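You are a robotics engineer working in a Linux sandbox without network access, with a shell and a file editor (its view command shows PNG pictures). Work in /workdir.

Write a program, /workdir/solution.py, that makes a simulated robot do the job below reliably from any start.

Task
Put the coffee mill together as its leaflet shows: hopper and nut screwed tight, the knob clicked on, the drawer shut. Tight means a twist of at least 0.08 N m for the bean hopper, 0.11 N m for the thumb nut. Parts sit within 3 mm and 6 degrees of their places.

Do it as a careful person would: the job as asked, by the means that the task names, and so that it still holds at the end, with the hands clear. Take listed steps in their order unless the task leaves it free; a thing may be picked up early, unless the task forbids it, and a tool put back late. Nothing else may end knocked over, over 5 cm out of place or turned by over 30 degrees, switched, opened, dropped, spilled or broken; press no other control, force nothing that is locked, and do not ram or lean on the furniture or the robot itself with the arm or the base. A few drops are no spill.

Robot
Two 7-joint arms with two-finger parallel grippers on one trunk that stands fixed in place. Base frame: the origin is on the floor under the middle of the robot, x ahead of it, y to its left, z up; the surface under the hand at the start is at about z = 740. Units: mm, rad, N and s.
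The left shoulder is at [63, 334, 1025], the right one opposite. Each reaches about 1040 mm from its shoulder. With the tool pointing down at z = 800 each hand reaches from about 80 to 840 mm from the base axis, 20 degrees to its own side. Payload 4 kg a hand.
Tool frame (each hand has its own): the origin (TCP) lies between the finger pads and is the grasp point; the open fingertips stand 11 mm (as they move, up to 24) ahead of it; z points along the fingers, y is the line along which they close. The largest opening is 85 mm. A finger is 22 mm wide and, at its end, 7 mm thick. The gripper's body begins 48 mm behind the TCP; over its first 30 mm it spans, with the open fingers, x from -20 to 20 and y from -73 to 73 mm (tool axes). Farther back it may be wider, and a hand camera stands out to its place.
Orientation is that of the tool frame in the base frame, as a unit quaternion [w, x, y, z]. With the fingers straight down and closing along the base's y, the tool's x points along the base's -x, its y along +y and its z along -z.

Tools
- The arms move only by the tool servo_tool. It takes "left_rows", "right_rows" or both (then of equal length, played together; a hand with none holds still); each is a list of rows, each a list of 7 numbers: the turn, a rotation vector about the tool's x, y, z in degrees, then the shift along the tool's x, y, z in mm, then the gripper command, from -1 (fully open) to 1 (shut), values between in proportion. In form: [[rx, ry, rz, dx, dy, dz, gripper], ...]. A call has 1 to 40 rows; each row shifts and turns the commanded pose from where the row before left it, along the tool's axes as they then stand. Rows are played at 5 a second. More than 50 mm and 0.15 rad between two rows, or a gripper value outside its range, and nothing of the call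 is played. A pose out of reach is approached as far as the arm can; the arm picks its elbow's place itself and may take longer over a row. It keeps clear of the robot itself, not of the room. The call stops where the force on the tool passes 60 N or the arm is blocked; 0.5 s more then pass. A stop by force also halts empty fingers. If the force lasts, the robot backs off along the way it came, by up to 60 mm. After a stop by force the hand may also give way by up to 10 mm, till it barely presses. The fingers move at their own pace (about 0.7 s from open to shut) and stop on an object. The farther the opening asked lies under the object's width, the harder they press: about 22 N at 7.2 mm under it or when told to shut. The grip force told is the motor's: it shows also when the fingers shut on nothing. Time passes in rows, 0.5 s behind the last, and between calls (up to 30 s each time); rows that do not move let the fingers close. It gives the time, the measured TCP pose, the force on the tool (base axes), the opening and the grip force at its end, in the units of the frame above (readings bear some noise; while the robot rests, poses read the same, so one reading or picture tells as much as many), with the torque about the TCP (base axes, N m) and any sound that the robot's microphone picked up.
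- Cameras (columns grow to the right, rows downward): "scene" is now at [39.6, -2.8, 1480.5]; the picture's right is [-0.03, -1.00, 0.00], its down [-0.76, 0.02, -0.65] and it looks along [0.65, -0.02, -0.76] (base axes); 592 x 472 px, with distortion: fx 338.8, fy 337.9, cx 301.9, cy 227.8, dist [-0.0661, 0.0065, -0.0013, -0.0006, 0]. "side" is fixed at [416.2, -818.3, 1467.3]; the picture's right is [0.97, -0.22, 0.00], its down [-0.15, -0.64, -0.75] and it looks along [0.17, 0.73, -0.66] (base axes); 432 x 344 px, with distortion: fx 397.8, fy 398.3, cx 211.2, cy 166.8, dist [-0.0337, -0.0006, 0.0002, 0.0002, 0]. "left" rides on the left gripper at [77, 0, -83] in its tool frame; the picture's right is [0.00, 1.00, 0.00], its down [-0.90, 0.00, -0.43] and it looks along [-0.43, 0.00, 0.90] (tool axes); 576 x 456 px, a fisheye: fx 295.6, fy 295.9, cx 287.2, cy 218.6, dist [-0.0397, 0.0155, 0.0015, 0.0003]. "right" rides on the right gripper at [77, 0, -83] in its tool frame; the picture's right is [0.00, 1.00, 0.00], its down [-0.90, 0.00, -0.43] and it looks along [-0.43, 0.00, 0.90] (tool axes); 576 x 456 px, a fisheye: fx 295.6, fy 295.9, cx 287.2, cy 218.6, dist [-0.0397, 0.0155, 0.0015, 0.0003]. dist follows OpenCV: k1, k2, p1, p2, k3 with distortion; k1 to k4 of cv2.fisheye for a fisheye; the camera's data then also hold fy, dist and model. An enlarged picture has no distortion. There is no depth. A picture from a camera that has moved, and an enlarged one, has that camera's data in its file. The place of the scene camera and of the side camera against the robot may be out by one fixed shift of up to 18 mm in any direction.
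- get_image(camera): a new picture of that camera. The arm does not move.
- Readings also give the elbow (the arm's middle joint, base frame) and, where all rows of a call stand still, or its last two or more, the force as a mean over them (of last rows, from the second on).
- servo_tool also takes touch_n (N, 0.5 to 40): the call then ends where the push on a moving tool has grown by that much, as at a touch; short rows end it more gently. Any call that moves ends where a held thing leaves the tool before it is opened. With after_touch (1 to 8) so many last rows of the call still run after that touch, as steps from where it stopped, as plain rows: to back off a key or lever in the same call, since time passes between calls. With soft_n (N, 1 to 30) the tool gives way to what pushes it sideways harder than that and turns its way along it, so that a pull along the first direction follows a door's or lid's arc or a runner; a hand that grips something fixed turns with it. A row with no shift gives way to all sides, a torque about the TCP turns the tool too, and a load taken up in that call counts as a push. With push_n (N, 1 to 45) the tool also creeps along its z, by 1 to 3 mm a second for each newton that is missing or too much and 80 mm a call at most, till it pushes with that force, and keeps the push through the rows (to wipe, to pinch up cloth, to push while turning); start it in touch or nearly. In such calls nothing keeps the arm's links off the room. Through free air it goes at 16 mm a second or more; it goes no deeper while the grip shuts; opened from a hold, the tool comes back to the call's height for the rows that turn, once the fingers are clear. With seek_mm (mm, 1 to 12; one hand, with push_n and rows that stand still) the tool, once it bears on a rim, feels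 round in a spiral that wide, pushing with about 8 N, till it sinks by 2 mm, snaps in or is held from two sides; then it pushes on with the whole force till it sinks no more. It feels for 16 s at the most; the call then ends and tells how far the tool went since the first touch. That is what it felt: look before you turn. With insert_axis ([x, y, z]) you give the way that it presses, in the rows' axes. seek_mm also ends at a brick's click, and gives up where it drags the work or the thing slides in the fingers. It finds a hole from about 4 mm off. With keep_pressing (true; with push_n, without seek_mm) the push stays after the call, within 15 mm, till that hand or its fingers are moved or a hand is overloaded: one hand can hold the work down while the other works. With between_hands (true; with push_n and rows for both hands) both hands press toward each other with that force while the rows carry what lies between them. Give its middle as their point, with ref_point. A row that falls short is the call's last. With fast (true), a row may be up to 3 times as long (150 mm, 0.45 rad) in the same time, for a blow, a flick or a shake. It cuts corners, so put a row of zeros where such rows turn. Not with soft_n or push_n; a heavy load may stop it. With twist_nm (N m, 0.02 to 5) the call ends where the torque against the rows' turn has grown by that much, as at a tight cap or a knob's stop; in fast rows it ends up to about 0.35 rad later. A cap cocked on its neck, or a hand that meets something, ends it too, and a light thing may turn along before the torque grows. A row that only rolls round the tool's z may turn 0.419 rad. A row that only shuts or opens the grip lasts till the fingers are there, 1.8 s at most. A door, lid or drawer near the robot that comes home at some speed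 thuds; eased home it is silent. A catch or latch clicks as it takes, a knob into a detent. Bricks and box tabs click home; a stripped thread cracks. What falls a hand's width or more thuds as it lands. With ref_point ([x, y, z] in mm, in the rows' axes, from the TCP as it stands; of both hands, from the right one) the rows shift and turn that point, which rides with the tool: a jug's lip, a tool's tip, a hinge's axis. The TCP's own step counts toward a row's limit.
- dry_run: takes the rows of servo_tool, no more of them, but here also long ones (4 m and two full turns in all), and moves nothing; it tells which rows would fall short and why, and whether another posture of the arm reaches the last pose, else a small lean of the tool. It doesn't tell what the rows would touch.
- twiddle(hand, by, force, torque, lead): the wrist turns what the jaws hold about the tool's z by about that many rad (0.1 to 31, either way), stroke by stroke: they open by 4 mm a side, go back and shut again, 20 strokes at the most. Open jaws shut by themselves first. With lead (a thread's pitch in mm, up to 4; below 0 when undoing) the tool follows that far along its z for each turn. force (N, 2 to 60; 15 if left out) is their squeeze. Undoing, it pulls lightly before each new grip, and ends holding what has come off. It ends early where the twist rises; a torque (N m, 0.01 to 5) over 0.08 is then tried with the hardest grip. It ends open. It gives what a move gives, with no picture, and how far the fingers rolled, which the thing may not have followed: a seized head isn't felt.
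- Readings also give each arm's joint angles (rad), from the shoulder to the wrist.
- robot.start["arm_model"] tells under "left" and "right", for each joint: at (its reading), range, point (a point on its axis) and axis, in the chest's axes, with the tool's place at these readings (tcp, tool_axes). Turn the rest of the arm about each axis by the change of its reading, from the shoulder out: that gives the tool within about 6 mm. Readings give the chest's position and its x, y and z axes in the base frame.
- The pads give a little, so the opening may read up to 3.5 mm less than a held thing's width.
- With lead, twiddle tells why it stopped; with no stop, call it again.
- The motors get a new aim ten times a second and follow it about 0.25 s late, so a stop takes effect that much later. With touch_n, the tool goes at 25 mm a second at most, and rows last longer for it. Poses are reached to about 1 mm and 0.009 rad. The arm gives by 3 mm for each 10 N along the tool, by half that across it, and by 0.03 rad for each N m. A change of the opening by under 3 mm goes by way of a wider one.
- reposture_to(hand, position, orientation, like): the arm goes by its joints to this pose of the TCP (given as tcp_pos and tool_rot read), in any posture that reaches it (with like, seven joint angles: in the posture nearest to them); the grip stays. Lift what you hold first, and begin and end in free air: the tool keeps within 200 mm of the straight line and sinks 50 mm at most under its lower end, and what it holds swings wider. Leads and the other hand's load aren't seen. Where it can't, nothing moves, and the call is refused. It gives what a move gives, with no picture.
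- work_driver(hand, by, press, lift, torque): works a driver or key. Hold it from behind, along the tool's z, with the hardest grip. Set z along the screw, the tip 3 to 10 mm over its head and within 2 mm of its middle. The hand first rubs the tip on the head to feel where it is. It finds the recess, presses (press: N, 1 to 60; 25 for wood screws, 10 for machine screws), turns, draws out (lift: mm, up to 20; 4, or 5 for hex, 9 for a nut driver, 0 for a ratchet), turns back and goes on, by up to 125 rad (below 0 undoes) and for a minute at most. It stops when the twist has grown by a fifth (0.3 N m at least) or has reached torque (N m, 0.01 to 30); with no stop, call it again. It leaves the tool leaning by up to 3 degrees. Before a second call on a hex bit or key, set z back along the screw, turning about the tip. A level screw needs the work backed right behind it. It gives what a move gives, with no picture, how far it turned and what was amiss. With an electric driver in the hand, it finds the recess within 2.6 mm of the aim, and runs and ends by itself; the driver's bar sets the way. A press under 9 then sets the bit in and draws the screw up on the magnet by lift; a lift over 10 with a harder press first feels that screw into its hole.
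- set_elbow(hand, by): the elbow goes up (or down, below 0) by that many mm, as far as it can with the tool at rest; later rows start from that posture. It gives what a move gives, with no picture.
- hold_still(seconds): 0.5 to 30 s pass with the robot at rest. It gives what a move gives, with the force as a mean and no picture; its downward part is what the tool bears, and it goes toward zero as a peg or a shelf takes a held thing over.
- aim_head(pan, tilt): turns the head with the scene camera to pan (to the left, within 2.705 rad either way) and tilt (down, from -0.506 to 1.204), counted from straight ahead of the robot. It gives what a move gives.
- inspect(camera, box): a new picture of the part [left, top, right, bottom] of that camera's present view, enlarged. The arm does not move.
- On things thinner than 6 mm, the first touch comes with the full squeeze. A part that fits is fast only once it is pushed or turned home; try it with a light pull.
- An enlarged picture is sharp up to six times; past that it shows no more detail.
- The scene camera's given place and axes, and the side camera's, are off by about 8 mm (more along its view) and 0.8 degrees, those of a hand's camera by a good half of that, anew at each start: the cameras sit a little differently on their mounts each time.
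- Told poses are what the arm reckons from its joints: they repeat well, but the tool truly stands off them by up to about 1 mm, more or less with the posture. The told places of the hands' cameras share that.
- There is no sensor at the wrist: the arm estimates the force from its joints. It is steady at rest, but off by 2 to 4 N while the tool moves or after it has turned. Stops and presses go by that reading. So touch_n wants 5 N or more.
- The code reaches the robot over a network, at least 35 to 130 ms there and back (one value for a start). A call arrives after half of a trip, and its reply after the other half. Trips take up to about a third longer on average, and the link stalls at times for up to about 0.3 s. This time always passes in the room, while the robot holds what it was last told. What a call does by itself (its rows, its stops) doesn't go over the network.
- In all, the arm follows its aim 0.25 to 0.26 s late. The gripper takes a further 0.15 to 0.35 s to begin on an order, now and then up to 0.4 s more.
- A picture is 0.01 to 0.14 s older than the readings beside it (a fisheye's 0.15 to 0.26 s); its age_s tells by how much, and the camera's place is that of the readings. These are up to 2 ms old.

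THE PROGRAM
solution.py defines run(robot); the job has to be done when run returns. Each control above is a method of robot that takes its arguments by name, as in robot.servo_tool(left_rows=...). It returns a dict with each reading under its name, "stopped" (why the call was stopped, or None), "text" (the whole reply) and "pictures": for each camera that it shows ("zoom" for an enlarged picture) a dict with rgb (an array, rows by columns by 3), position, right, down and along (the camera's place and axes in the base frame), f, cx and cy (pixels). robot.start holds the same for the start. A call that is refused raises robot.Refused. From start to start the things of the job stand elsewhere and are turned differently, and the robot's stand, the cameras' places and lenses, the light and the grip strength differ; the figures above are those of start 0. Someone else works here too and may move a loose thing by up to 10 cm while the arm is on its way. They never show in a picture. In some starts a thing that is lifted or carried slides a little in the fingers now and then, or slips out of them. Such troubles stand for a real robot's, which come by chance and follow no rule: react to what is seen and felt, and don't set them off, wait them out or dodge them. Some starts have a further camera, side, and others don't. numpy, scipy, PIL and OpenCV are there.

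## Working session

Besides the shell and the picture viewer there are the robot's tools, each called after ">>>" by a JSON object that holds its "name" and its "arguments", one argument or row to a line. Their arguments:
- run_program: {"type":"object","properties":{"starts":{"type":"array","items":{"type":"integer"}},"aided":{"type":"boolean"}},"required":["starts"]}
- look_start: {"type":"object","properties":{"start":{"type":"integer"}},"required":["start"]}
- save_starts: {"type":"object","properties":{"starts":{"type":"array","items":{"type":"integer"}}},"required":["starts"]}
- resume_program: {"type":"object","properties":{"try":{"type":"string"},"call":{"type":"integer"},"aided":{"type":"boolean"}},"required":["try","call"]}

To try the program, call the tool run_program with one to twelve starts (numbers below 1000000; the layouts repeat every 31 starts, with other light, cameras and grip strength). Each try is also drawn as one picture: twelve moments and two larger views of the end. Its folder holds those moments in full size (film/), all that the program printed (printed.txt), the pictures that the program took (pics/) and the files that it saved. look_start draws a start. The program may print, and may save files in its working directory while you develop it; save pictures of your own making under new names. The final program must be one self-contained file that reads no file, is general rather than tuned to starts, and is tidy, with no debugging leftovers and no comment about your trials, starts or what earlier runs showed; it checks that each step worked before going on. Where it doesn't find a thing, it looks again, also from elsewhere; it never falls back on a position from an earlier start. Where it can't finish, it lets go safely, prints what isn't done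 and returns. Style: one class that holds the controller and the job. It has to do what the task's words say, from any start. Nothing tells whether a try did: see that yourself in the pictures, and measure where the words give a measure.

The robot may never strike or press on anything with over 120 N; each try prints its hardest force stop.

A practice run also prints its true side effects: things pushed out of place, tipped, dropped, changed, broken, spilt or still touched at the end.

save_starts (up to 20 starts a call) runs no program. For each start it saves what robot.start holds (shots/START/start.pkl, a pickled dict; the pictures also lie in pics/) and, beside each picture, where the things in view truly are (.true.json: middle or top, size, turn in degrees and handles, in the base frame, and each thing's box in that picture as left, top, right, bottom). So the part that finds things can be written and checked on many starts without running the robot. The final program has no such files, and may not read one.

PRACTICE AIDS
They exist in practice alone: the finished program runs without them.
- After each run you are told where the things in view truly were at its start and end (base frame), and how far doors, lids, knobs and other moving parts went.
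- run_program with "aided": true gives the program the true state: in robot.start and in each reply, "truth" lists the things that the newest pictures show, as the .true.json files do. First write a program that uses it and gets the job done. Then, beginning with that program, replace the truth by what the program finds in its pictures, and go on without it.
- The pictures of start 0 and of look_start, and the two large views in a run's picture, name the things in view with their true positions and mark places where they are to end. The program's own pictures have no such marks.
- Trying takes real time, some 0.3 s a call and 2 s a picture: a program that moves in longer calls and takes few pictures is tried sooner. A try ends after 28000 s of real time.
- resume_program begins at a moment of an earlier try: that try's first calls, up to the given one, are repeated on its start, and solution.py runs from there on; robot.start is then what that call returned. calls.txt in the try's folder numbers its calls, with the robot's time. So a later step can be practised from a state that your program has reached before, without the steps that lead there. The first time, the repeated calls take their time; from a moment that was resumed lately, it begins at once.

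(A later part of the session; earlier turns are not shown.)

```bash
cd /workdir; cat src/b_models.py
```

```text
# ---------------------------------------------------------------- the mill's parts (each stands on its z = 0)


def square(half, low, high, cut=False):
    return box((-half, half), (-half, half), (low, high), cut=cut)


def slab(xs, ys, zs, radius=0.0):
    """A hull: a box whose plan is grown by a radius."""
    return np.array([xs[0], ys[0], zs[0]], float), np.array([xs[1], ys[1], zs[1]], float), radius


def post(radius, low, high, x=0.0, y=0.0):
    return slab((x, x), (y, y), (low, high), radius)


TEETH = [(r * np.cos(np.radians(a + d)), r * np.sin(np.radians(a + d)))
         for a in range(0, 360, 30) for r, d in ((16.0, 0), (19.1, 13), (19.1, 17))]

MODEL = dict(
    case=[square(65.8, 4.5, 11.5), box((-54.7, 54.7), (-52.2, 55), (14, 75)), box((-43.2, 43.2), (-52.2, 45), (14, 63.7), cut=True),
          box((-60.7, 60.7), (-57.9, 60.7), (75, 85)), lathe([(0, 85), (26.85, 85), (26.85, 96.6), (25.5, 98), (0, 98)]),
          lathe([(0, 75), (13.5, 75), (13.5, 85), (20.8, 85), (20.8, 97.1), (21.7, 98), (0, 98)], cut=True)],
    drawer=[box((-41.7, 41.7), (-32.3, 61.5), (0, 44.3)), box((-36.8, 36.8), (-32.3, 56.6), (5, 44.3), cut=True),
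            box((-47, 47), (-40.3, -32.3), (0, 51.8)),
            lathe([(0, 40.3), (4, 40.3), (4, 48.7), (9.6, 50.7), (9.6, 59), (6, 62), (0, 62)], shift(z=28.3) @ turn(X, 90))],
    ring=[lathe([(14.3, 0), (18.9, 0), (19.9, 1), (19.9, 23), (18.9, 24), (14.3, 24), (13.3, 23), (13.3, 1)])],
    spindle=[lathe([(0, 0), (13, 0), (13, 8.4), (6.9, 31.7), (5, 31.7), (5, 83.6), (0, 83.6)]), square(3.5, 83.6, 109.5),
             lathe([(0, 109.5), (3, 109.5), (3, 119), (2, 120), (0, 120)])],
    hopper=[lathe([(27.3, 0), (31.7, 0), (31.7, 23.8), (45.7, 60.2), (41.8, 60.2), (28.7, 21.3), (21.8, 21.3), (21.8, 12),
                   (27.3, 12)]),
            lathe([(8.2, 50.5), (15, 50.5), (15, 67.2), (9.4, 67.2), (8.2, 66)]),
            box((14, 42), (-4.5, 4.5), (53.2, 60.2)), box((-42, -14), (-4.5, 4.5), (53.2, 60.2))],
    bush=[lathe([(6.1, 0), (7.05, 0), (7.95, 0.9), (7.95, 12.9), (12.95, 12.9), (12.95, 23.1), (5.2, 23.1), (5.2, 0.9)])],
    setter=[prism(TEETH, 0, 10.1), square(3.93, 0, 9.1, cut=True), square(4.95, 9.1, 10.1, cut=True)],
    crank=[rod(11.9, 0, 15.1), square(3.9, 0, 15.1, cut=True), box((10, 70), (-6.7, 6.7), (0, 7)),
           rod(11.8, 0, 7.5, shift(79.6)), lathe([(0, 7.5), (4.1, 7.5), (4.1, 24.7), (3.3, 25.5), (0, 25.5)], shift(79.6))],
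    nut=[lathe([(0, 12), (3, 12), (3, 0), (12.85, 0), (12.85, 16.2), (9.75, 19.2), (0, 19.2)])],
    knob=[lathe([(0, 19), (4.2, 19), (4.2, 0), (12, 0), (12, 20), (16, 25.8), (16, 33.9), (9, 40), (0, 40)])],
    board=[box((-125, 125), (-140, 140), (0, 8))])

COLOUR = dict(case='warm', drawer='warm', ring='steel', spindle='steel', hopper='warm', bush='warm', setter='steel',
              crank='black', nut='warm', knob='warm', board='blue')
ALIKE = ('knob', 'bush', 'nut')

HULL = dict(
    case=[slab((-66, 66), (-66, 66), (0, 14)), slab((-61, 61), (-58, 61), (0, 86)), post(27, 0, 98)],
    drawer=[slab((-42, 42), (-33, 62), (0, 45)), slab((-47, 47), (-41, -32), (0, 52)), slab((-10, 10), (-62, -40), (18, 38))],
    ring=[post(20, 0, 24)],
    spindle=[post(13, 0, 32), post(5, 0, 120)],
    hopper=[post(32, 0, 24), post(39, 24, 42), post(46, 42, 60), post(15, 0, 67)],
    bush=[post(8, 0, 13), post(13, 13, 23)],
    setter=[post(19, 0, 10)],
    crank=[post(12, 0, 15), slab((0, 80), (-7, 7), (0, 7)), post(12, 0, 8, x=80), post(4, 0, 26, x=80)],
    nut=[post(13, 0, 19)],
    knob=[post(12, 0, 24), post(16, 24, 40)])

SKIN = {name: edges(model, 1e4 * Z, 16.0 if name in ('case', 'drawer', 'board') else 6.0)[0] for name, model in MODEL.items()}
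MIDDLE = {name: np.array([40.0 * (name == 'crank'), 0, skin[:, 2].max() / 2]) for name, skin in SKIN.items()}
RADIUS = {name: np.linalg.norm(skin - MIDDLE[name], axis=1).max() for name, skin in SKIN.items()}


def core(name):
    """Some points within a part."""
    points = np.random.default_rng(0).uniform(SKIN[name].min(0), SKIN[name].max(0), (2000, 3))
    return points[inside(MODEL[name], points)][:40]


CORE = {name: core(name) for name in MODEL}
ANY_WAY, SQUARE_ON, ACROSS = range(0, 360, 15), range(0, 360, 90), (0, 180)

# Where a part can be held: the point between the pads, its width there, the ways to close, the fingertips' depth.
HOLDS = dict(
    case=[((0, 0, 93), 53.8, ANY_WAY, 5.5)],
    drawer=[((0, -36.3, 46), 8.0, ACROSS, 5.5)],
    ring=[((0, 0, 18), 39.8, ANY_WAY, 5.0)],
    spindle=[((0, 0, 98), 7.0, SQUARE_ON, 11.0)],
    hopper=[((0, 0, 62), 30.0, ANY_WAY, 7.0)],
    bush=[((0, 0, 18), 25.9, ANY_WAY, 3.5)],
    setter=[((0, 0, 5), 37.4, range(0, 360, 30), 3.5)],
    crank=[((0, 0, 9), 23.8, ACROSS, 6.5)],
    nut=[((0, 0, 10), 25.7, ANY_WAY, 6.5)],
    knob=[((0, 0, 30), 32.0, ANY_WAY, 8.0)])

# Where each part belongs, in the frame of the case, whose opening faces -y.
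SEAT = dict(case=shift(), drawer=shift(0, -20, 14), ring=shift(z=85), spindle=shift(z=79), hopper=shift(z=85.5),
            bush=shift(z=139.8), setter=shift(z=162.9), crank=shift(z=173), nut=shift(z=188.1), knob=shift(79.6, 0, 180.5))


def placed(model, T):
    return [dict(s, place=T @ s['place'], back=s['back'] @ inv(T)) for s in model]


# ---------------------------------------------------------------- finding parts in pictures

YAWS = dict(case=range(0, 360, 6), drawer=range(0, 360, 8), crank=range(0, 360, 10), setter=(0, 10, 20), board=range(-120, -59, 3))
SPINS = dict(hopper=range(0, 180, 5), spindle=range(0, 90, 6), setter=range(0, 90, 3))
SURE = dict(case=0.33, drawer=0.38, ring=0.5, spindle=0.4, hopper=0.45, bush=0.6, setter=0.45, crank=0.4, nut=0.55, knob=0.55)


def tips(least, most, step):
    """Turns that tip the z axis all round, by angles in this range."""
    return [turn(turn(Z, a)[:3, 0], angle) for angle in np.arange(least, most + 1, step)
            for a in np.linspace(0, 360, max(1, round(360 * np.sin(np.radians(angle)) / step)), endpoint=False)]


def attitudes(name, fallen):
    """The ways in which a part may rest: on its foot or nearly, or else fallen over."""
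    if name == 'crank':
        leans = [turn(X, a) @ turn(Y, b) for a in (-135, -90, -45, 45, 90, 135, 180) for b in (0, -10 * (a == 180))] if fallen else tips(0, 13, 13)
    elif name in ('case', 'drawer'):
        leans = [turn(axis, a) for axis in (X, Y) for a in (-12, 12)] if fallen else [np.eye(4)]
    elif name == 'spindle':
        leans = tips(82, 98, 5.3) if fallen else [np.eye(4)]
    elif fallen:
        leans = tips(37.5, 90 if name in ('ring', 'setter') else 180, 13)
    else:
        leans = tips(0, 14, 7) if name == 'hopper' else tips(0, 12 if name == 'setter' else 24, 12)
    return [turn(Z, yaw) @ lean for yaw in YAWS.get(name, (0,)) for lean in leans]


def resting(name, attitude, spot):
    """The pose of a part in this attitude with its middle over a spot and its lowest point on the table."""
    T = attitude @ pose(-MIDDLE[name])
    return shift(spot[0], spot[1], TABLE - apply(T, SKIN[name])[:, 2].min()) @ T


def search(name, views, turns, spot, reach, tolerance):
    """For each attitude, the best pose of a part near a spot, with its merit; the best come first."""
    levels = (0,) if name in ('case', 'board') else (0, 8, 16) if name == 'setter' else (0, 8) if tolerance > 2 else (0, 4, 8)
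    shifts = np.array([(x, y, z) for x, y in grid(1.25 * tolerance, reach, reach) for z in levels])
    found = []
    for attitude in turns:
        T = resting(name, attitude, spot)
        colour = colour_merits(apply(T, CORE[name][:16]), COLOUR[name], views, shifts)
        likely = np.flatnonzero(colour > max(0.4, colour.max() - 0.2))
        if len(likely):
            spacing = np.clip(RADIUS[name] / 7, 3, 14)
            merits = colour[likely] * (0.15 + edge_merits(MODEL[name], T, views, shifts[likely], tolerance, spacing))
            found.append((merits.max(), pose(shifts[likely[merits.argmax()]]) @ T))
    return sorted(found, key=lambda option: -option[0])


def blobs(name, views, spot, reach, fallen):
    """The spots within reach of a spot at which the pictures show the most of a part's colour."""
    size = RADIUS[name] if fallen else np.linalg.norm((SKIN[name] - MIDDLE[name])[:, :2], axis=1).max()
    points = np.array([*spot[:2], TABLE + 6 + min(MIDDLE[name][2], size / 2)]) + grid(3, *reach, 0)
    amount = colour_merits(np.zeros((1, 3)), COLOUR[name], views, points).reshape(2 * int(reach[0] / 3) + 1, -1)
    amount = cv2.GaussianBlur(amount, (0, 0), size / 7.5, borderType=cv2.BORDER_CONSTANT)
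    peaks = np.flatnonzero((amount == cv2.dilate(amount, np.ones((7, 7), np.uint8))) & (amount > 0.12))
    return points[peaks[np.argsort(-amount.ravel()[peaks])]][:16 if COLOUR[name] == 'steel' else 5]


def scan(name, views, spot, reach, fallen):
    """The likely poses of a part within reach of a spot, with their merits, from wide pictures; the best come first."""
    turns = [turn(Z, yaw) for yaw in YAWS.get(name, (0,)) if name != 'case' or yaw < 90]
    turns += attitudes(name, True)[::2] if fallen else []
    tolerance, found = 1.5 if name == 'spindle' else np.clip(RADIUS[name] / 22, 1.5, 5), []
    for point in blobs(name, views, spot, reach, fallen):
        showing = [view for view in views if sample(free(view), pixels(view, point + grid(15, 15, 15, 0))).any()]
        for _, T in search(name, showing, turns, point, max(12, RADIUS[name] / 3), tolerance)[:2]:
            T, share = settle(name, T, showing, (), tolerance * np.array([1.3, 1, 0.7, 0.5]))
            colour = colour_merits(apply(T, CORE[name]), COLOUR[name], showing, np.zeros((1, 3)))[0]
            found.append((colour * (0.15 + share), T))
    return sorted(found, key=lambda option: -option[0])


def settle(name, T, views, screens, reaches=(3, 2, 1.3, 0.8, 0.5, 0.35), slack=(5, 5, 5, 10, 10, 8)):
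    """The pose near T at which a part fits the pictures best, and the share of its edges that they show."""
    centred = placed(MODEL[name], pose(-MIDDLE[name]))
    T, share = fit([(centred, view) for view in views], T @ pose(MIDDLE[name]), slack, reaches,
                   np.clip(RADIUS[name] / 14, 1.3, 5), screens)
    return T @ pose(-MIDDLE[name]), share


def spun(name, T, views, screens):
    """A part's pose with the turn about its own axis that fits the pictures best."""
    marks = MODEL[name][dict(hopper=2, spindle=1, setter=0)[name]:]
    options = [T @ turn(Z, angle) for angle in SPINS[name]]
    return max(options, key=lambda P: edge_merits(marks, P, views, np.zeros((1, 3)), RADIUS[name] / 60 if name == 'hopper' else 0.3, 1.2, screens)[0])


def recognise(name, views, spot, screens, fallen):
    """The pose of a part near a spot, from close pictures, and how surely they show it (1 and over: no doubt)."""
    best = np.eye(4), 0.0
    tolerance = np.clip(RADIUS[name] / 22, 1.3, 4)
    for _, T in search(name, views, attitudes(name, fallen), spot, 12, tolerance)[:4]:
        T, _ = settle(name, T, views, screens, tolerance * np.array([1.5, 1.2, 0.9]))
        T, share = settle(name, spun(name, T, views, screens) if name in SPINS else T, views, screens, (1.3, 0.8, 0.5, 0.35))
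        best = max(best, (T, share / SURE[name]), key=lambda option: option[1])
    return facing(best[0], views, screens) if name == 'case' and best[1] else best


def facing(T, views, screens):
    """The case's pose with its opening on the side that fits best, and how surely the pictures show it."""
    options = [settle('case', T @ turn(Z, a), views, screens, (3, 2, 1.3, 0.8, 0.5, 0.35), (3, 3, 2, 0.3, 0.3, 2)) for a in SQUARE_ON]
    T, share = max(options, key=lambda option: option[1])
    return T, share / SURE['case']


BENCH = (590, 0), (320, 640)
LEAST_MERIT = 0.1
SEARCH_ORDER = ('case', 'hopper', 'drawer', 'crank', 'ring', 'setter', 'spindle', 'knob', 'bush', 'nut')
BOARD = slab((-125, 125), (-140, 140), (0, 8))
LEFT_BOARD = [BOARD]
RIGHT_BOARD = [BOARD]
LEAFLET = [slab((-185, 236), (140, 335), (0, 265))]
LEAFLET_FACE = np.array([(x, y, z) for x in (-185, 236) for y, z in ((140, 0), (335, 0), (260, 265))])
```

```bash
cd /workdir; cat src/c_arm.py src/e_ctl.py
```

```text
# ---------------------------------------------------------------- the arms

HANDS = ('left', 'right')
SIDE = {'left': 1, 'right': -1}
OTHER = {'left': 'right', 'right': 'left'}
SHOULDER = {hand: np.array([60.0, 330.0 * SIDE[hand], 1025.0]) for hand in HANDS}
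UPPER_ARM, FOREARM, WRIST_TO_TCP = 420.9, 314.4, 309.4
SIDE_ROOM = {'left': 470.0, 'right': 650.0}
WIDEST = 85.0
MOST_CALLS = 2500
CAMERA_SLANT = 25.5
CAMERA_AXES = np.c_[[0, 1, 0], [-0.90283, 0, -0.43], [-0.43, 0, 0.90283]]
TOLD_MOUNT = {'left': pose((76.8, -0.1, -84.2), CAMERA_AXES), 'right': pose((76.8, -0.1, -82.9), CAMERA_AXES)}


def posture(hand, T):
    """With the elbow up: how much room (about mm) the arm has at this tool pose, and its last joint's angle."""
    wrist = T[:3, 3] - WRIST_TO_TCP * T[:3, 2]
    span = np.linalg.norm(wrist - SHOULDER[hand])
    way = (wrist - SHOULDER[hand]) / span
    up = unit(Z - way[2] * way)
    along = min((UPPER_ARM ** 2 - FOREARM ** 2 + span ** 2) / (2 * span), UPPER_ARM - 1)
    rise = np.sqrt(UPPER_ARM ** 2 - along ** 2)
    forearm = unit((span - along) * way - rise * up)
    bend = angle_between(forearm, T[:3, 2])
    hinge = np.cross(forearm, T[:3, 2])
    roll = -SIDE[hand] * np.degrees(np.arctan2(hinge @ T[:3, 0], -hinge @ T[:3, 1]))
    elbow_out = SIDE[hand] * (SHOULDER[hand] + along * way + rise * up)[1] + rise * np.sin(np.radians(0.18 * roll))
    room = min(728 - span, span - 290, 3 * (114 - bend), 3 * (bend - 20), 2 * (150 - abs(roll)),
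               SIDE_ROOM[hand] - max(elbow_out, wrist[1] * SIDE[hand]), 200 + wrist[1] * SIDE[hand], wrist[0] - 170)
    return room, roll


def fingertip(opening):
    """How far the fingertips stand ahead of the TCP."""
    return np.interp(opening, [0, 20, 40, 60, 85], [24.3, 23.6, 21.6, 18.2, 11.2])


def hand_points(opening):
    """Points on the outside of the gripper, its camera and the wrist, in the tool frame."""
    tip, half = fingertip(opening), opening / 2
    slabs = [(11, half, half + 7.5, tip), (11, half, half + 7.5, tip - 10), (11, half, half + 12, tip - 20),
             (11, half, half + 15, tip - 32), (19, half * 0.8, half + 21, tip - 44), (20, 0, 62 + half / 4, -50),
             (20, 0, 62 + half / 4, -65), (20, 0, 62 + half / 4, -80)]
    points = [(x, side * y, z) for wide, near, far, z in slabs for x in (-wide, 0, wide) for side in (-1, 1)
              for y in np.linspace(near, far, 2 + int((far - near) / 15))]
    points += [(r * np.cos(t), r * np.sin(t), z) for r, z in ((38, -80), (40, -110), (47, -145), (47, -190), (47, -250))
               for t in np.radians(np.arange(0, 360, 30))]
    points += [(x, y, z) for x, z in ((45, -85), (62, -86), (78, -78), (94, -70), (106, -98), (80, -150), (80, -190))
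               for y in (-22, 0, 22)]
    return np.array(points)


def fingers(opening):
    """A model of the two fingers and their links, in the tool frame."""
    tip, half = fingertip(opening), opening / 2
    side = [(half, tip), (half + 7.5, tip), (half + 15, tip - 32), (half + 24, tip - 44), (64, -70), (0, -70), (0, -48),
            (half * 0.8, -48), (half, tip - 38)]
    across = pose(rotation=np.c_[Y, Z, X])
    return [prism(np.multiply(side, (sign, 1)), -13, 13, across) for sign in (-1, 1)]


def finger_plates(opening):
    """The bright side plates of the fingers that the hand's camera sees."""
    half = (opening + np.interp(opening, [0, 20, 50, 85], [-0.65, 0.77, 0.2, 0])) / 2
    end = fingertip(opening) - 5.2 + np.interp(opening, [0, 20, 50, 85], [-0.29, 0.66, 1.24, 0])
    return [box((12.29, 12.3), (sign * (half + 0.95), sign * (half + 5.96)), (end - 33.7, end)) for sign in (-1, 1)]


def pad_points(opening):
    """Points that lie close together all over the ends of the fingers, in the tool frame."""
    return np.array([(x, side * (opening / 2 + y), fingertip(opening) - z) for side in (-1, 1)
                     for x in np.linspace(-11, 11, 7) for y in (0, 3.7, 7.5) for z in (0, 5, 10, 16, 22)])


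def grips(name, leans):
    """The ways to hold a part: the tool's pose in the part's frame, the width held and how poor a grip that is."""
    for rank, (point, width, closings, depth) in enumerate(HOLDS[name]):
        ends = pad_points(width + 3)
        for closing, lean in itertools.product(closings, leans):
            for less in (0, 2.5, 5):
                T = shift(*point) @ turn(Z, closing) @ turn(Y, lean) @ DOWN @ shift(z=depth - less - fingertip(width))
                if not inside(MODEL[name], apply(T, np.vstack([ends, ends + Z]))).any():
                    yield T, width, 10 * rank + abs(lean) / 5 + 2 * less


def hull_distance(points, T, hull):
    q, nearest = apply(inv(T), points), np.inf
    for low, high, radius in hull:
        beyond = np.maximum(low - q, q - high)
        across = np.linalg.norm(np.maximum(beyond[:, :2], 0), axis=1) + np.minimum(beyond[:, :2].max(1), 0) - radius
        gap = np.hypot(np.maximum(across, 0), np.maximum(beyond[:, 2], 0)) + np.minimum(np.maximum(across, beyond[:, 2]), 0)
        nearest = min(nearest, gap.min())
    return nearest


def glide(hand, start, goal, step, turn_step=7.5):
    """Poses on the straight way from start to goal, rolling the way round that the last joint allows."""
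    tip = swing(start[:3, 2], goal[:3, 2])
    lean = rotvec(tip)
    roll = rotvec(inv(tip @ start) @ goal)[2]

    def at(share, roll):
        rotation = turn(lean + 1e-12, share * np.linalg.norm(lean)) @ start @ turn(Z, share * roll)
        return pose(start[:3, 3] + share * (goal[:3, 3] - start[:3, 3]), rotation[:3, :3])

    angles = np.unwrap([posture(hand, at(share, roll))[1] for share in np.linspace(0, 1, 9)], period=360)
    if abs(angles[-1]) > 185:
        roll -= 360 * np.sign(roll) if abs(roll) > 60 else 0
    distance, bend = np.linalg.norm(goal[:3, 3] - start[:3, 3]), np.linalg.norm(lean)
    count = int(np.ceil(max(distance / step, np.hypot(bend, roll) / turn_step, 1)))
    return [at((i + 1) / count, roll) for i in range(count)]


class CoffeeMillJob:
    """The two-arm controller and the job of putting the coffee mill together."""

    def __init__(self, robot):
        self.robot = robot
        self.now = dict(robot.start)
        self.asked = {hand: WIDEST for hand in HANDS}
        self.lens = robot.start['pictures']
        self.mount = dict(TOLD_MOUNT)
        self.held = {hand: None for hand in HANDS}
        self.places = {}
        self.joined = []
        self.fixtures = []
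        self.calls = 0

    # ------------------------------------------------------------ readings and plain moves

    def call(self, tool, **arguments):
        self.calls += 1
        if self.calls > MOST_CALLS:
            raise TimeoutError('the job takes too many steps')
        reply = getattr(self.robot, tool)(**arguments)
        self.now.update(reply)
        return reply

    def tcp(self, hand):
        w, x, y, z = self.now[hand + '_tool_rot']
        return pose(self.now[hand + '_tcp_pos'], Rotation.from_quat([x, y, z, w]).as_matrix())

    def opening(self, hand):
        return self.now[hand + '_opening']

    def force(self, hand):
        return np.array(self.now[hand + '_wrist_force'], float)

    def rows(self, hand, poses, rest=0):
        grip = float(np.clip(1 - 2 * self.asked[hand] / WIDEST, -1, 1))
        steps = [inv(a) @ b for a, b in zip([self.tcp(hand), *poses], poses)] + [np.eye(4)] * rest
        return [[*map(float, rotvec(step)), *map(float, step[:3, 3]), grip] for step in steps]

    def play(self, hand, poses, rest=0, **options):
        """Takes the tool through these poses, then stands for `rest` rows. Ends early where the arm does."""
        for first in range(0, max(len(poses), 1), 32):
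            part, last = poses[first:first + 32], first + 32 >= len(poses)
            reply = self.call('servo_tool', **{hand + '_rows': self.rows(hand, part, rest * last)}, **options)
            if reply['stopped'] or last or not self.is_at(hand, part[-1], 5, 1.0):
                return reply

    def is_at(self, hand, T, mm=4.0, degrees=2.0):
        miss = inv(T) @ self.tcp(hand)
        return np.linalg.norm(miss[:3, 3]) < mm and np.linalg.norm(rotvec(miss)) < degrees

    def move(self, hand, goal, step=35.0, rest=0, **options):
        return self.play(hand, glide(hand, self.tcp(hand), goal, step), rest, **options)

    def set_opening(self, hand, width):
        self.asked[hand] = float(np.clip(width, 0, WIDEST))
        return self.play(hand, [], rest=1)

    # ------------------------------------------------------------ finding a way

    def obstacles(self, skip=()):
        parts = [(T, HULL[name]) for name, T in self.places.items() if name not in skip]
        return parts + self.fixtures

    def body(self, hand, opening=None):
        """Points on the hand and on what it holds, in the tool frame."""
        points = hand_points(self.opening(hand) if opening is None else opening)
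        if self.held[hand]:
            name, grip = self.held[hand]
            points = np.vstack([points, apply(grip, SKIN[name])])
        return points

    def clearance(self, hand, poses, points, skip=()):
        """The least gap between these tool points, at these poses, and the table, the things and the other hand."""
        points = np.vstack([apply(T, points) for T in poses])
        other = hull_distance(points, self.tcp(OTHER[hand]), [slab((-50, 105), (-80, 80), (-350, -45))]) - 15
        low = points[points[:, 2] < TABLE + 330]
        gaps = [hull_distance(low, *obstacle) for obstacle in self.obstacles(skip)] if len(low) else []
        return min(points[:, 2].min() - TABLE, other, *gaps)

    def within_reach(self, hand, T, height):
        """T raised to a height and drawn toward the shoulder as far as the arm needs."""
        T = shift(z=max(0.0, height - T[2, 3])) @ T
        inward = unit((SHOULDER[hand] - T[:3, 3]) * [1, 1, 0])
        return max((pose(d * inward) @ T for d in range(0, 200, 20)), key=lambda P: min(posture(hand, P)[0], 5))

    def route(self, hand, goal, step=40.0):
        """The lowest way to the goal that keeps clear of everything, else the clearest."""
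        start, points = self.tcp(hand), self.body(hand)
        wanted = min(25.0, *(self.clearance(hand, [T], points) - 1 for T in (start, goal)))
        needed = min(0.0, *(posture(hand, T)[0] for T in (start, goal))) - 5
        neutral = tool_pose((start[:3, 3] + goal[:3, 3]) / 2, 180)
        best, best_merit = None, -np.inf
        for by_way_of in ([], [neutral]):
            for height in (0, 860, 900, 940, 980, 1020, 1060, 1100):
                stops = [start, *(self.within_reach(hand, T, height) for T in (start, *by_way_of, goal)), goal]
                legs = [(a, b) for a, b in zip(stops, stops[1:]) if not np.allclose(a, b)] or [(start, goal)]
                fine = [T for a, b in legs for T in glide(hand, a, b, 15.0)]
                merit = (min(self.clearance(hand, fine, points) - wanted, 0)
                         + 0.3 * min(min(posture(hand, T)[0] for T in fine[::2]) - needed, 0))
                if merit > best_merit:
                    best, best_merit = legs, merit
                if merit >= 0:
                    break
            if best_merit >= 0:
                break
        return [T for a, b in best for T in glide(hand, a, b, step)]

    def travel(self, hand, goal, rest=0):
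        for _ in range(2):
            self.play(hand, self.route(hand, goal), rest)
            way = unit(apply(self.tcp(hand), -WRIST_TO_TCP * Z) - SHOULDER[hand])
            elbow = np.array(self.now[hand + '_elbow']) - SHOULDER[hand]
            if angle_between(np.cross(way, elbow), np.cross(way, Z)) > 35:
                self.call('set_elbow', hand=hand, by=300)
            if self.is_at(hand, goal):
                return True
        return False

    def home(self, hand):
        return tool_pose((330, 300 * SIDE[hand], 1040), 180)

    def unwind(self, hand):
        """Brings the wrist to the middle of its range and the elbow up."""
        self.move(hand, pose(self.home(hand)[:3, 3] + [70, -40 * SIDE[hand], 30], self.tcp(hand)[:3, :3]))
        for _ in range(2):
            roll = -SIDE[hand] * np.degrees(self.now[hand + '_joint angles'][6])
            count = int(abs(roll) / 20) + 1
            self.play(hand, [self.tcp(hand) @ turn(Z, roll * (i + 1) / count) for i in range(count)])
            self.call('set_elbow', hand=hand, by=300)
        self.move(hand, self.home(hand))

    # ------------------------------------------------------------ pictures

    def look(self, hand, points, margin=1.1):
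        """An enlarged picture from the hand's camera that holds these points, with the camera's true pose."""
        q = apply(inv(self.tcp(hand) @ self.mount[hand]), points)
        lens = self.lens[hand]
        off_axis = np.arctan2(np.hypot(q[:, 0], q[:, 1]), q[:, 2])[:, None]
        uv = unit(q[:, :2]) * off_axis * (1 + lens['dist'][0] * off_axis ** 2) * lens['f'] + [lens['cx'], lens['cy']]
        size = np.array(lens['rgb'].shape[1::-1])
        half = np.clip(np.ptp(uv, axis=0).max() * margin / 2, 48, 170)
        middle = np.clip((uv.min(0) + uv.max(0)) / 2, half + 1, size - half - 1)
        picture = self.call('inspect', camera=hand, box=[int(v) for v in (*(middle - half), *(middle + half))])
        picture = picture['pictures']['zoom']
        axes = Rotation.from_matrix(np.c_[picture['right'], picture['down'], picture['along']]).as_matrix()
        tool = pose(picture['position'], axes) @ inv(TOLD_MOUNT[hand])
        screens = [(fingers(self.opening(hand)), tool)]
        if self.held[hand]:
            screens.append((MODEL[self.held[hand][0]], tool @ self.held[hand][1]))
        return dict(rgb=picture['rgb'], f=picture['f'], centre=np.array([picture['cx'], picture['cy']]), cache={},
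                    tool=tool, eye=tool @ self.mount[hand], screens=screens)

    def look_at(self, hand, target, radius):
        across = (self.tcp(hand) @ self.mount[hand])[:3, :2].T
        return self.look(hand, target + radius * np.vstack([across, -across]))

    def vantage(self, hand, target, distance, azimuth, elevation, above, inverted):
        """The tool pose whose camera sees the target along this way, some degrees above the picture's middle."""
        slant = (CAMERA_SLANT - above) * (1 if inverted else -1)
        rotation = tool_pose((0, 0, 0), azimuth + 180 * inverted, 90 - elevation + slant, azimuth)[:3, :3]
        return pose(target - rotation @ apply(self.mount[hand] @ turn(X, above), distance * Z), rotation)

    def vantages(self, hand, target, radius, count, skip=(), nearest=180.0, elevations=(50, 65, 80)):
        """Tool poses with a free sight of the target, from ways that differ as much as they can."""
        body, options = self.body(hand), []
        q = apply(inv(self.mount[hand]), body[body[:, 2] > -50])
        masked = np.degrees(np.arctan2(-q[:, 1], q[:, 2])).max()
        others = self.obstacles(skip)
        for elevation, azimuth, inverted in itertools.product(elevations, range(0, 360, 30), (False, True)):
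            for distance in max(nearest, 2.8 * radius) + np.array([0, 50, 110, 180]):
                spread = np.degrees(radius / distance)
                above = np.clip(masked + spread + 2, 5, max(5, 38 - spread))
                T = self.vantage(hand, target, distance, azimuth, elevation, above, inverted)
                if posture(hand, T)[0] > 3 and self.clearance(hand, [T], body) > 25:
                    way = unit((T @ self.mount[hand])[:3, 3] - target)
                    sight = target + np.outer(np.arange(radius, distance, 8), way)
                    free = min([hull_distance(sight, *other) for other in others], default=99)
                    effort = np.linalg.norm(rotvec(inv(self.tcp(hand)) @ T))
                    options.append((T, way, 2 * min(free - min(radius, 20), 0) - distance / 8 - effort / 25 - tilt(T @ DOWN) / 6))
                    break
        chosen = []
        for _ in range(min(count, len(options))):
            chosen.append(max(options, key=lambda o: o[2] + min([55] + [angle_between(o[1], c[1]) for c in chosen])))
        return sorted((T for T, _, _ in chosen), key=lambda T: abs(posture(hand, T)[1] - posture(hand, self.tcp(hand))[1]))

    def watch(self, hand, target, radius, count, skip=(), **limits):
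        """Pictures of the room round a point from several sides."""
        views = []
        for T in self.vantages(hand, target, radius, count, skip, **limits):
            self.travel(hand, T, rest=2)
            views.append(self.look_at(hand, target, radius))
        return views

    def overview(self, hand, spots):
        """Wide pictures from high above these spots of the table."""
        views = []
        for x, y in spots:
            target = np.array([x, y, TABLE])
            for elevation in (90, 80, 70, 60):
                T = self.vantage(hand, target, 430, heading(target - SHOULDER[hand]) / 2, elevation, 14, True)
                if posture(hand, T)[0] > 3:
                    self.travel(hand, T, rest=1)
                    break
            views.append(self.look_at(hand, target, 200))
        return views

    def calibrate(self, hand):
        """Finds where the hand's camera truly sits from how it sees the fingers at four openings."""
        pairs = []
        for width in (WIDEST, 50, 20, 0):
            self.set_opening(hand, width)
            self.play(hand, [], rest=3)
            tip, opening = fingertip(width), width if width in (0, WIDEST) else self.opening(hand)
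            for side in (-1, 1) if width > 30 else (0,):
                corners = [(x, side * (width / 2 + 4) + y, tip + z) for x in (-11, 11) for y in (-12, 12) for z in (4, -42)]
                view = self.look(hand, apply(self.tcp(hand), corners))
                pairs.append((finger_plates(opening), dict(view, eye=self.mount[hand])))
        self.set_opening(hand, WIDEST)
        shifts = grid(1, 13, 13, 15)
        merits = sum(edge_merits(model, np.eye(4), [view], shifts, 0.6, 3) for model, view in pairs)
        T, share = fit(pairs, pose(shifts[merits.argmax()]), (3, 3, 3, 1, 1, 1), (1.5, 1.5, 1, 1, 0.7, 0.5, 0.3, 0.2, 0.15))
        if share > 0.5:
            self.mount[hand] = inv(T) @ self.mount[hand]
        return share
```

```bash
cd /workdir; cat src/f_find.py src/g_hold.py; cat dev/build.sh dev/common.py dev/harness.py dev/state.sh dev/e7.py
```

```text
    # ------------------------------------------------------------ finding the parts

    def find_boards(self, views):
        """Notes the two parts boards, what is mounted on them, and the leaflet that stands behind the right one."""
        boards = []
        for _, T in scan('board', views, *BENCH, False):
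            if len(boards) < 2 and all(np.linalg.norm((T - other)[:3, 3]) > 240 for other in boards):
                boards.append(settle('board', T, views, (), (6, 4, 3, 2, 1.3), (10, 10, 0.3, 0.1, 0.1, 3))[0])
        self.fixtures = [(T, hull) for T, hull in zip(sorted(boards, key=lambda T: T[1, 3]), (RIGHT_BOARD, LEFT_BOARD))]
        self.fixtures += [(T, LEAFLET) for T, _ in self.fixtures[:1]]

    def cover_known(self, views, skip=()):
        for view in views:
            for finger in np.split(hand_points(WIDEST)[:60].reshape(5, 3, 2, 2, 3), 2, axis=2):
                cover(view, apply(view['tool'], finger.reshape(-1, 3) * [1.2, 1, 1]))
            for T, _ in self.fixtures[2:]:
                cover(view, apply(T, LEAFLET_FACE))
            for name, T in self.places.items():
                if name not in skip:
                    cover(view, apply(T, SKIN[name]))

    def find_parts(self, names, views, spot, reach, fallen=False):
        """Notes roughly where these parts are; each hides its place from the search for the next."""
        self.cover_known(views)
        groups = [[name] for name in names if name not in ALIKE] + [[name for name in names if name in ALIKE]]
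        for group in groups:
            options = [(merit, T, name) for name in group for merit, T in scan(name, views, spot, reach, fallen)]
            taken = []
            for merit, T, name in sorted(options, key=lambda option: -option[0]):
                middle = apply(T, MIDDLE[name])
                if name not in self.places and merit > LEAST_MERIT and all(np.linalg.norm(middle - other) > 24 for other in taken):
                    self.places[name] = T
                    taken.append(middle)
                    self.log.append((name, merit, [o[0] for o in options if o[2] == name and np.linalg.norm((o[1] - T)[:2, 3]) > 45][:1]))
                    for view in views:
                        cover(view, apply(T, SKIN[name]))

    # ------------------------------------------------------------ measuring parts

    def screens(self, name):
        """The models and poses of the other parts that stand near enough to hide some of this one."""
        middle = apply(self.places[name], MIDDLE[name])
        return [(MODEL[other], T) for other, T in self.places.items() if other != name
                and np.linalg.norm(apply(T, MIDDLE[other]) - middle) < RADIUS[other] + RADIUS[name] + 40]

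    def refine(self, name, views, reach=8.0, slack=(5, 5, 5, 6, 6, 8)):
        """The pose of a part that fits these pictures best, near where it is thought to be, and the fit's quality."""
        model, T, screens = MODEL[name], self.places[name], self.screens(name)
        spacing = np.clip(RADIUS[name] / 16, 1.2, 4)
        if reach:
            shifts = grid(1.5, reach, reach, 3)
            T = pose(shifts[edge_merits(model, T, views, shifts, 1.2, 2 * spacing, screens).argmax()]) @ T
        centred = placed(model, pose(-MIDDLE[name]))
        T, share = fit([(centred, view) for view in views], T @ pose(MIDDLE[name]), slack, spacing=spacing, screens=screens)
        return T @ pose(-MIDDLE[name]), share

    def check_grip(self, hand):
        """Measures how the held part sits in the fingers; false if it is no longer there."""
        name, grip = self.held[hand]
        self.play(hand, [], rest=2)
        view = self.look(hand, apply(self.tcp(hand) @ grip, SKIN[name]), 1.3)
        view = dict(view, eye=self.mount[hand], screens=[(fingers(self.opening(hand)), np.eye(4))])
        pinch = shift(z=fingertip(self.opening(hand)) - 6)
        model, spacing = placed(MODEL[name], inv(pinch) @ grip), np.clip(RADIUS[name] / 20, 1.0, 3)
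        T, share = fit([(model, view)], pinch, (1.0, 0.5, 1.0, 1.5, 3, 2), (1.5, 1, 0.7, 0.5, 0.35, 0.25), spacing)
        say('  grip', name, round(share, 2), (T - pinch)[:3, 3], rotvec(T), 'opening', self.opening(hand))
        self.held[hand] = name, T @ inv(pinch) @ grip
        return share > 0.22

    # ------------------------------------------------------------ picking up and putting down

    def grasp_cost(self, hand, name, T, width):
        """How poor the room is for the arm and the open hand at this grasp; infinite where they cannot be."""
        room = min(posture(hand, P)[0] for P in (T, T @ shift(z=-45)))
        if room < 0:
            return np.inf
        points = np.vstack([hand_points(width + 12), pad_points(width + 12)[::5]])
        gap = self.clearance(hand, [T, T @ shift(z=-20), T @ shift(z=-45)], points, skip=[name])
        return np.inf if gap < 0.3 else max(0, 40 - room) / 8 + 3 * max(0, 2 - gap)

    def choose_grip(self, hands, name, goals, leans):
        """The best hand, grip, width and goal for taking a part from its place to one of these goals."""
        best, lowest = None, np.inf
        for grip, width, poorness in sorted(grips(name, leans), key=lambda option: option[2]):
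            for hand in hands:
                if poorness >= lowest:
                    return best
                start = self.places[name] @ grip
                cost = poorness + self.grasp_cost(hand, name, start, width) + abs(posture(hand, start)[1]) / 100
                for goal, penalty in goals if cost < lowest else ():
                    if cost + penalty < lowest:
                        total = cost + penalty + abs(posture(hand, goal @ grip)[1]) / 100
                        total += self.grasp_cost(hand, name, goal @ grip, width) if total < lowest else 0
                        if total < lowest:
                            best, lowest = (hand, grip, width, goal), total
        return best

    def pick(self, hand, name, grip, width, views):
        """Takes hold of a part and lifts it, after a last look from just above it."""
        self.asked[hand] = min(width + 24, WIDEST)
        if not self.travel(hand, self.places[name] @ grip @ shift(z=-45), rest=2):
            return False
        view = self.look_at(hand, apply(self.places[name], MIDDLE[name]), RADIUS[name] + 6)
        before = self.places[name]
        T, share = self.refine(name, [view], 0, (0.5,) * 6)
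        say('  last look', round(share, 2), (T - before)[:3, 3])
        if share < 0.22:
            return False
        T, share = self.refine(name, views + [view] * 2, 0, (1, 1, 1, 1, 1, 2))
        say('  all looks', round(share, 2), (T - before)[:3, 3], rotvec(T @ inv(before)))
        self.places[name] = T
        goal = T @ grip
        self.asked[hand] = min(width + 12, WIDEST)
        self.move(hand, goal @ shift(z=-30), rest=2)
        if self.move(hand, goal, step=6, rest=1, touch_n=10)['stopped'] and not self.is_at(hand, goal, 2.5):
            self.move(hand, goal @ shift(z=-45))
            return False
        self.set_opening(hand, 0)
        self.play(hand, [], rest=2)
        say('  shut', self.opening(hand), width, self.now[hand + '_gripper_force'], (inv(goal) @ self.tcp(hand))[:3, 3], self.force(hand))
        in_hand = inv(self.tcp(hand)) @ T
        pinch = apply(inv(self.tcp(hand)) @ goal, fingertip(width) * Z)
        self.held[hand] = name, shift(y=-pinch[1]) @ in_hand
        del self.places[name]
        self.move(hand, shift(z=30) @ self.tcp(hand), step=10)
        return self.check_grip(hand)

    def release(self, hand, gap=12.0, back=45.0):
        name, grip = self.held[hand]
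        self.places[name], self.held[hand] = self.tcp(hand) @ grip, None
        self.set_opening(hand, self.opening(hand) + gap)
        self.move(hand, self.tcp(hand) @ shift(z=-back), step=15)

    def carry_to(self, hand, T, **options):
        """Moves the held part straight to a pose."""
        return self.move(hand, T @ inv(self.held[hand][1]), **options)

    def set_down(self, hand, T):
        if not self.travel(hand, shift(z=25) @ T @ inv(self.held[hand][1])) or not self.check_grip(hand):
            return False
        self.carry_to(hand, shift(z=5) @ T, step=10, rest=1)
        r = self.carry_to(hand, shift(z=-1.5) @ T, step=1.5, touch_n=6)
        say('  down', bool(r['stopped']), (self.tcp(hand) @ self.held[hand][1] - T)[:3, 3], self.force(hand))
        self.release(hand)
        return True
#!/bin/bash
# usage: build.sh <watchdog seconds> <dev file>...   (dev build with a hard real-time watchdog)
cd /workdir; w=$1; shift
cat src/[a-z]_*.py "$@" > solution.py
cat >> solution.py <<F

_run = run
def run(robot):
    import threading, os, sys
    def bark():
        print('WATCHDOG', flush=True); os._exit(3)
    t = threading.Timer($w, bark); t.daemon = True; t.start()
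    try: _run(robot)
    finally: t.cancel()
F
python3 -c "import ast;ast.parse(open('solution.py').read())" && ! grep -n '^ *while ' solution.py; date


import pickle, time
np.set_printoptions(precision=1, suppress=True, linewidth=200)
LONG = {'mill case': 'case', 'grounds drawer': 'drawer', 'burr ring': 'ring', 'burr spindle': 'spindle', 'bean hopper': 'hopper',
        'bearing bush': 'bush', 'grind setter': 'setter', 'crank': 'crank', 'thumb nut': 'nut', 'crank knob': 'knob'}
OUT = open('out.txt', 'w', buffering=1)
def say(*a): print(*a, file=OUT)
def true_pose(t):
    return pose(t['centre']) @ turn(Z, t['yaw']) @ turn(X, t['tilt'] if t['tilt'] > 60 else 0) @ pose(-MIDDLE[LONG[t['name']]])
def pack(v):
    return dict({k: x for k, x in v.items() if k not in ('rgb', 'cache', 'screens')}, png=cv2.imencode('.png', v['rgb'])[1], screens=[T for _, T in v['screens']])


class Dev(CoffeeMillJob):
    truth = {}
    def call(self, tool, **a):
        r = super().call(tool, **a)
        for t in r.get('truth', []) or []:
            if t['name'] in LONG: self.truth[LONG[t['name']]] = t
        if r.get('stopped'): say('    STOP', self.calls, tool, r['stopped'][:90])
        if tool not in ('inspect','set_elbow','get_image'):
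            for l in r['text'].split('\n'):
                if any(k in l.lower() for k in ('sound', 'click', 'thud', 'crack', 'reach', 'slid', 'slip')): say('    TEXT', self.calls, l[:200])
        return r
    def snap(self, label):
        self.play('left', [], rest=1)
        S = {k: v for k, v in self.__dict__.items() if k not in ('robot', 'now', 'lens')}
        S['lens'] = {h: dict(self.lens[h], rgb=self.lens[h]['rgb'].shape) for h in HANDS}
        pickle.dump(S, open(f'state_{label}.pkl', 'wb'))
        say('== SNAP', label, 'call', self.calls, 'clock', self.now['clock'])
    def restore(self):
        import base64
        S = pickle.loads(base64.b64decode(STATE))
        S['lens'] = {h: dict(l, rgb=np.zeros(l['rgb'], np.uint8)) for h, l in S['lens'].items()}
        self.__dict__.update(S)
    def shot(self, view, items, label):
        im = (255 * (view['rgb'] / 255.) ** .7).astype(np.uint8).copy()
        for m, T in items:
            for u in outline(m, T, view, 1.5)[1]: cv2.circle(im, tuple(np.round(u * 16).astype(int)), 14, (0, 255, 0), -1, cv2.LINE_AA, 4)
        cv2.imwrite(f'ov_{self.calls:04d}_{label}.png', im[..., ::-1])
def make(robot):
    robot.start.setdefault('pictures', {})
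    j = Dev(robot)
    if 'STATE' in globals(): j.restore()
    return j
#!/bin/bash
# usage: state.sh runs/NNN_startS label  -> /tmp/state.py (to be listed in build.sh), prints the call number
python3 -c "
import base64,pickle,sys
b=open('/workdir/$1/state_$2.pkl','rb').read();open('/tmp/state.py','w').write('\nSTATE=%r\n'%base64.b64encode(b));print('call',pickle.loads(b)['calls'])"
MOST_CALLS=500
def see(j,n,h=None):
    c=apply(j.places[n],MIDDLE[n]);h=h or ('left' if c[1]>0 else 'right')
    V=j.watch(h,c,RADIUS[n]+12,3,skip=[n]);T,sh=j.refine(n,V);j.places[n]=T
    t=j.truth.get(n,{});say('see',n,h,round(sh,2),apply(T,MIDDLE[n]),round(heading(T[:3,0]),1),round(tilt(T),1),'true',t.get('centre'),t.get('yaw'),t.get('tilt'))
    return h,V
def get(j,n,goals,leans=(0,)):
    for k in range(3):
        h,V=see(j,n);t0=time.time();plan=j.choose_grip([h],n,goals,leans);say('plan',n,plan is not None,round(time.time()-t0,1))
        h,grip,w,goal=plan
        if j.pick(h,n,grip,w,V): return h,goal
        if j.held[h]: j.held[h]=None
        j.set_opening(h,85);j.travel(h,j.home(h));j.call('get_image',camera='scene');j.places[n]=true_pose(j.truth[n])
    assert 0
def mill(j,h):
    T=j.places['case'];V=j.watch(h,apply(T,[0,0,75]),75,2,skip=list(j.joined))
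    T2,sh=j.refine('case',V,6,(4,4,1,.3,.3,3));say('mill',round(sh,2),T2[:3,3],rotvec(T2),'true',j.truth['case']['centre'],j.truth['case']['yaw'])
    j.shot(V[0],[(MODEL['case'],T2)],'mill')
    for n in j.joined: j.places[n]=T2@inv(T)@j.places[n]
def lower(j,h,seat,above,below=3,touch=8):
    n=j.held[h][0]
    j.travel(h,shift(z=above+20)@seat@inv(j.held[h][1]));j.check_grip(h)
    j.carry_to(h,shift(z=above)@seat,step=10,rest=2);f0=j.force(h)
    r=j.carry_to(h,shift(z=-below)@seat,step=2.5,touch_n=touch,rest=1)
    say('lower',n,bool(r['stopped']),(inv(seat)@j.tcp(h)@j.held[h][1])[:3,3],'df',j.force(h)-f0)
```

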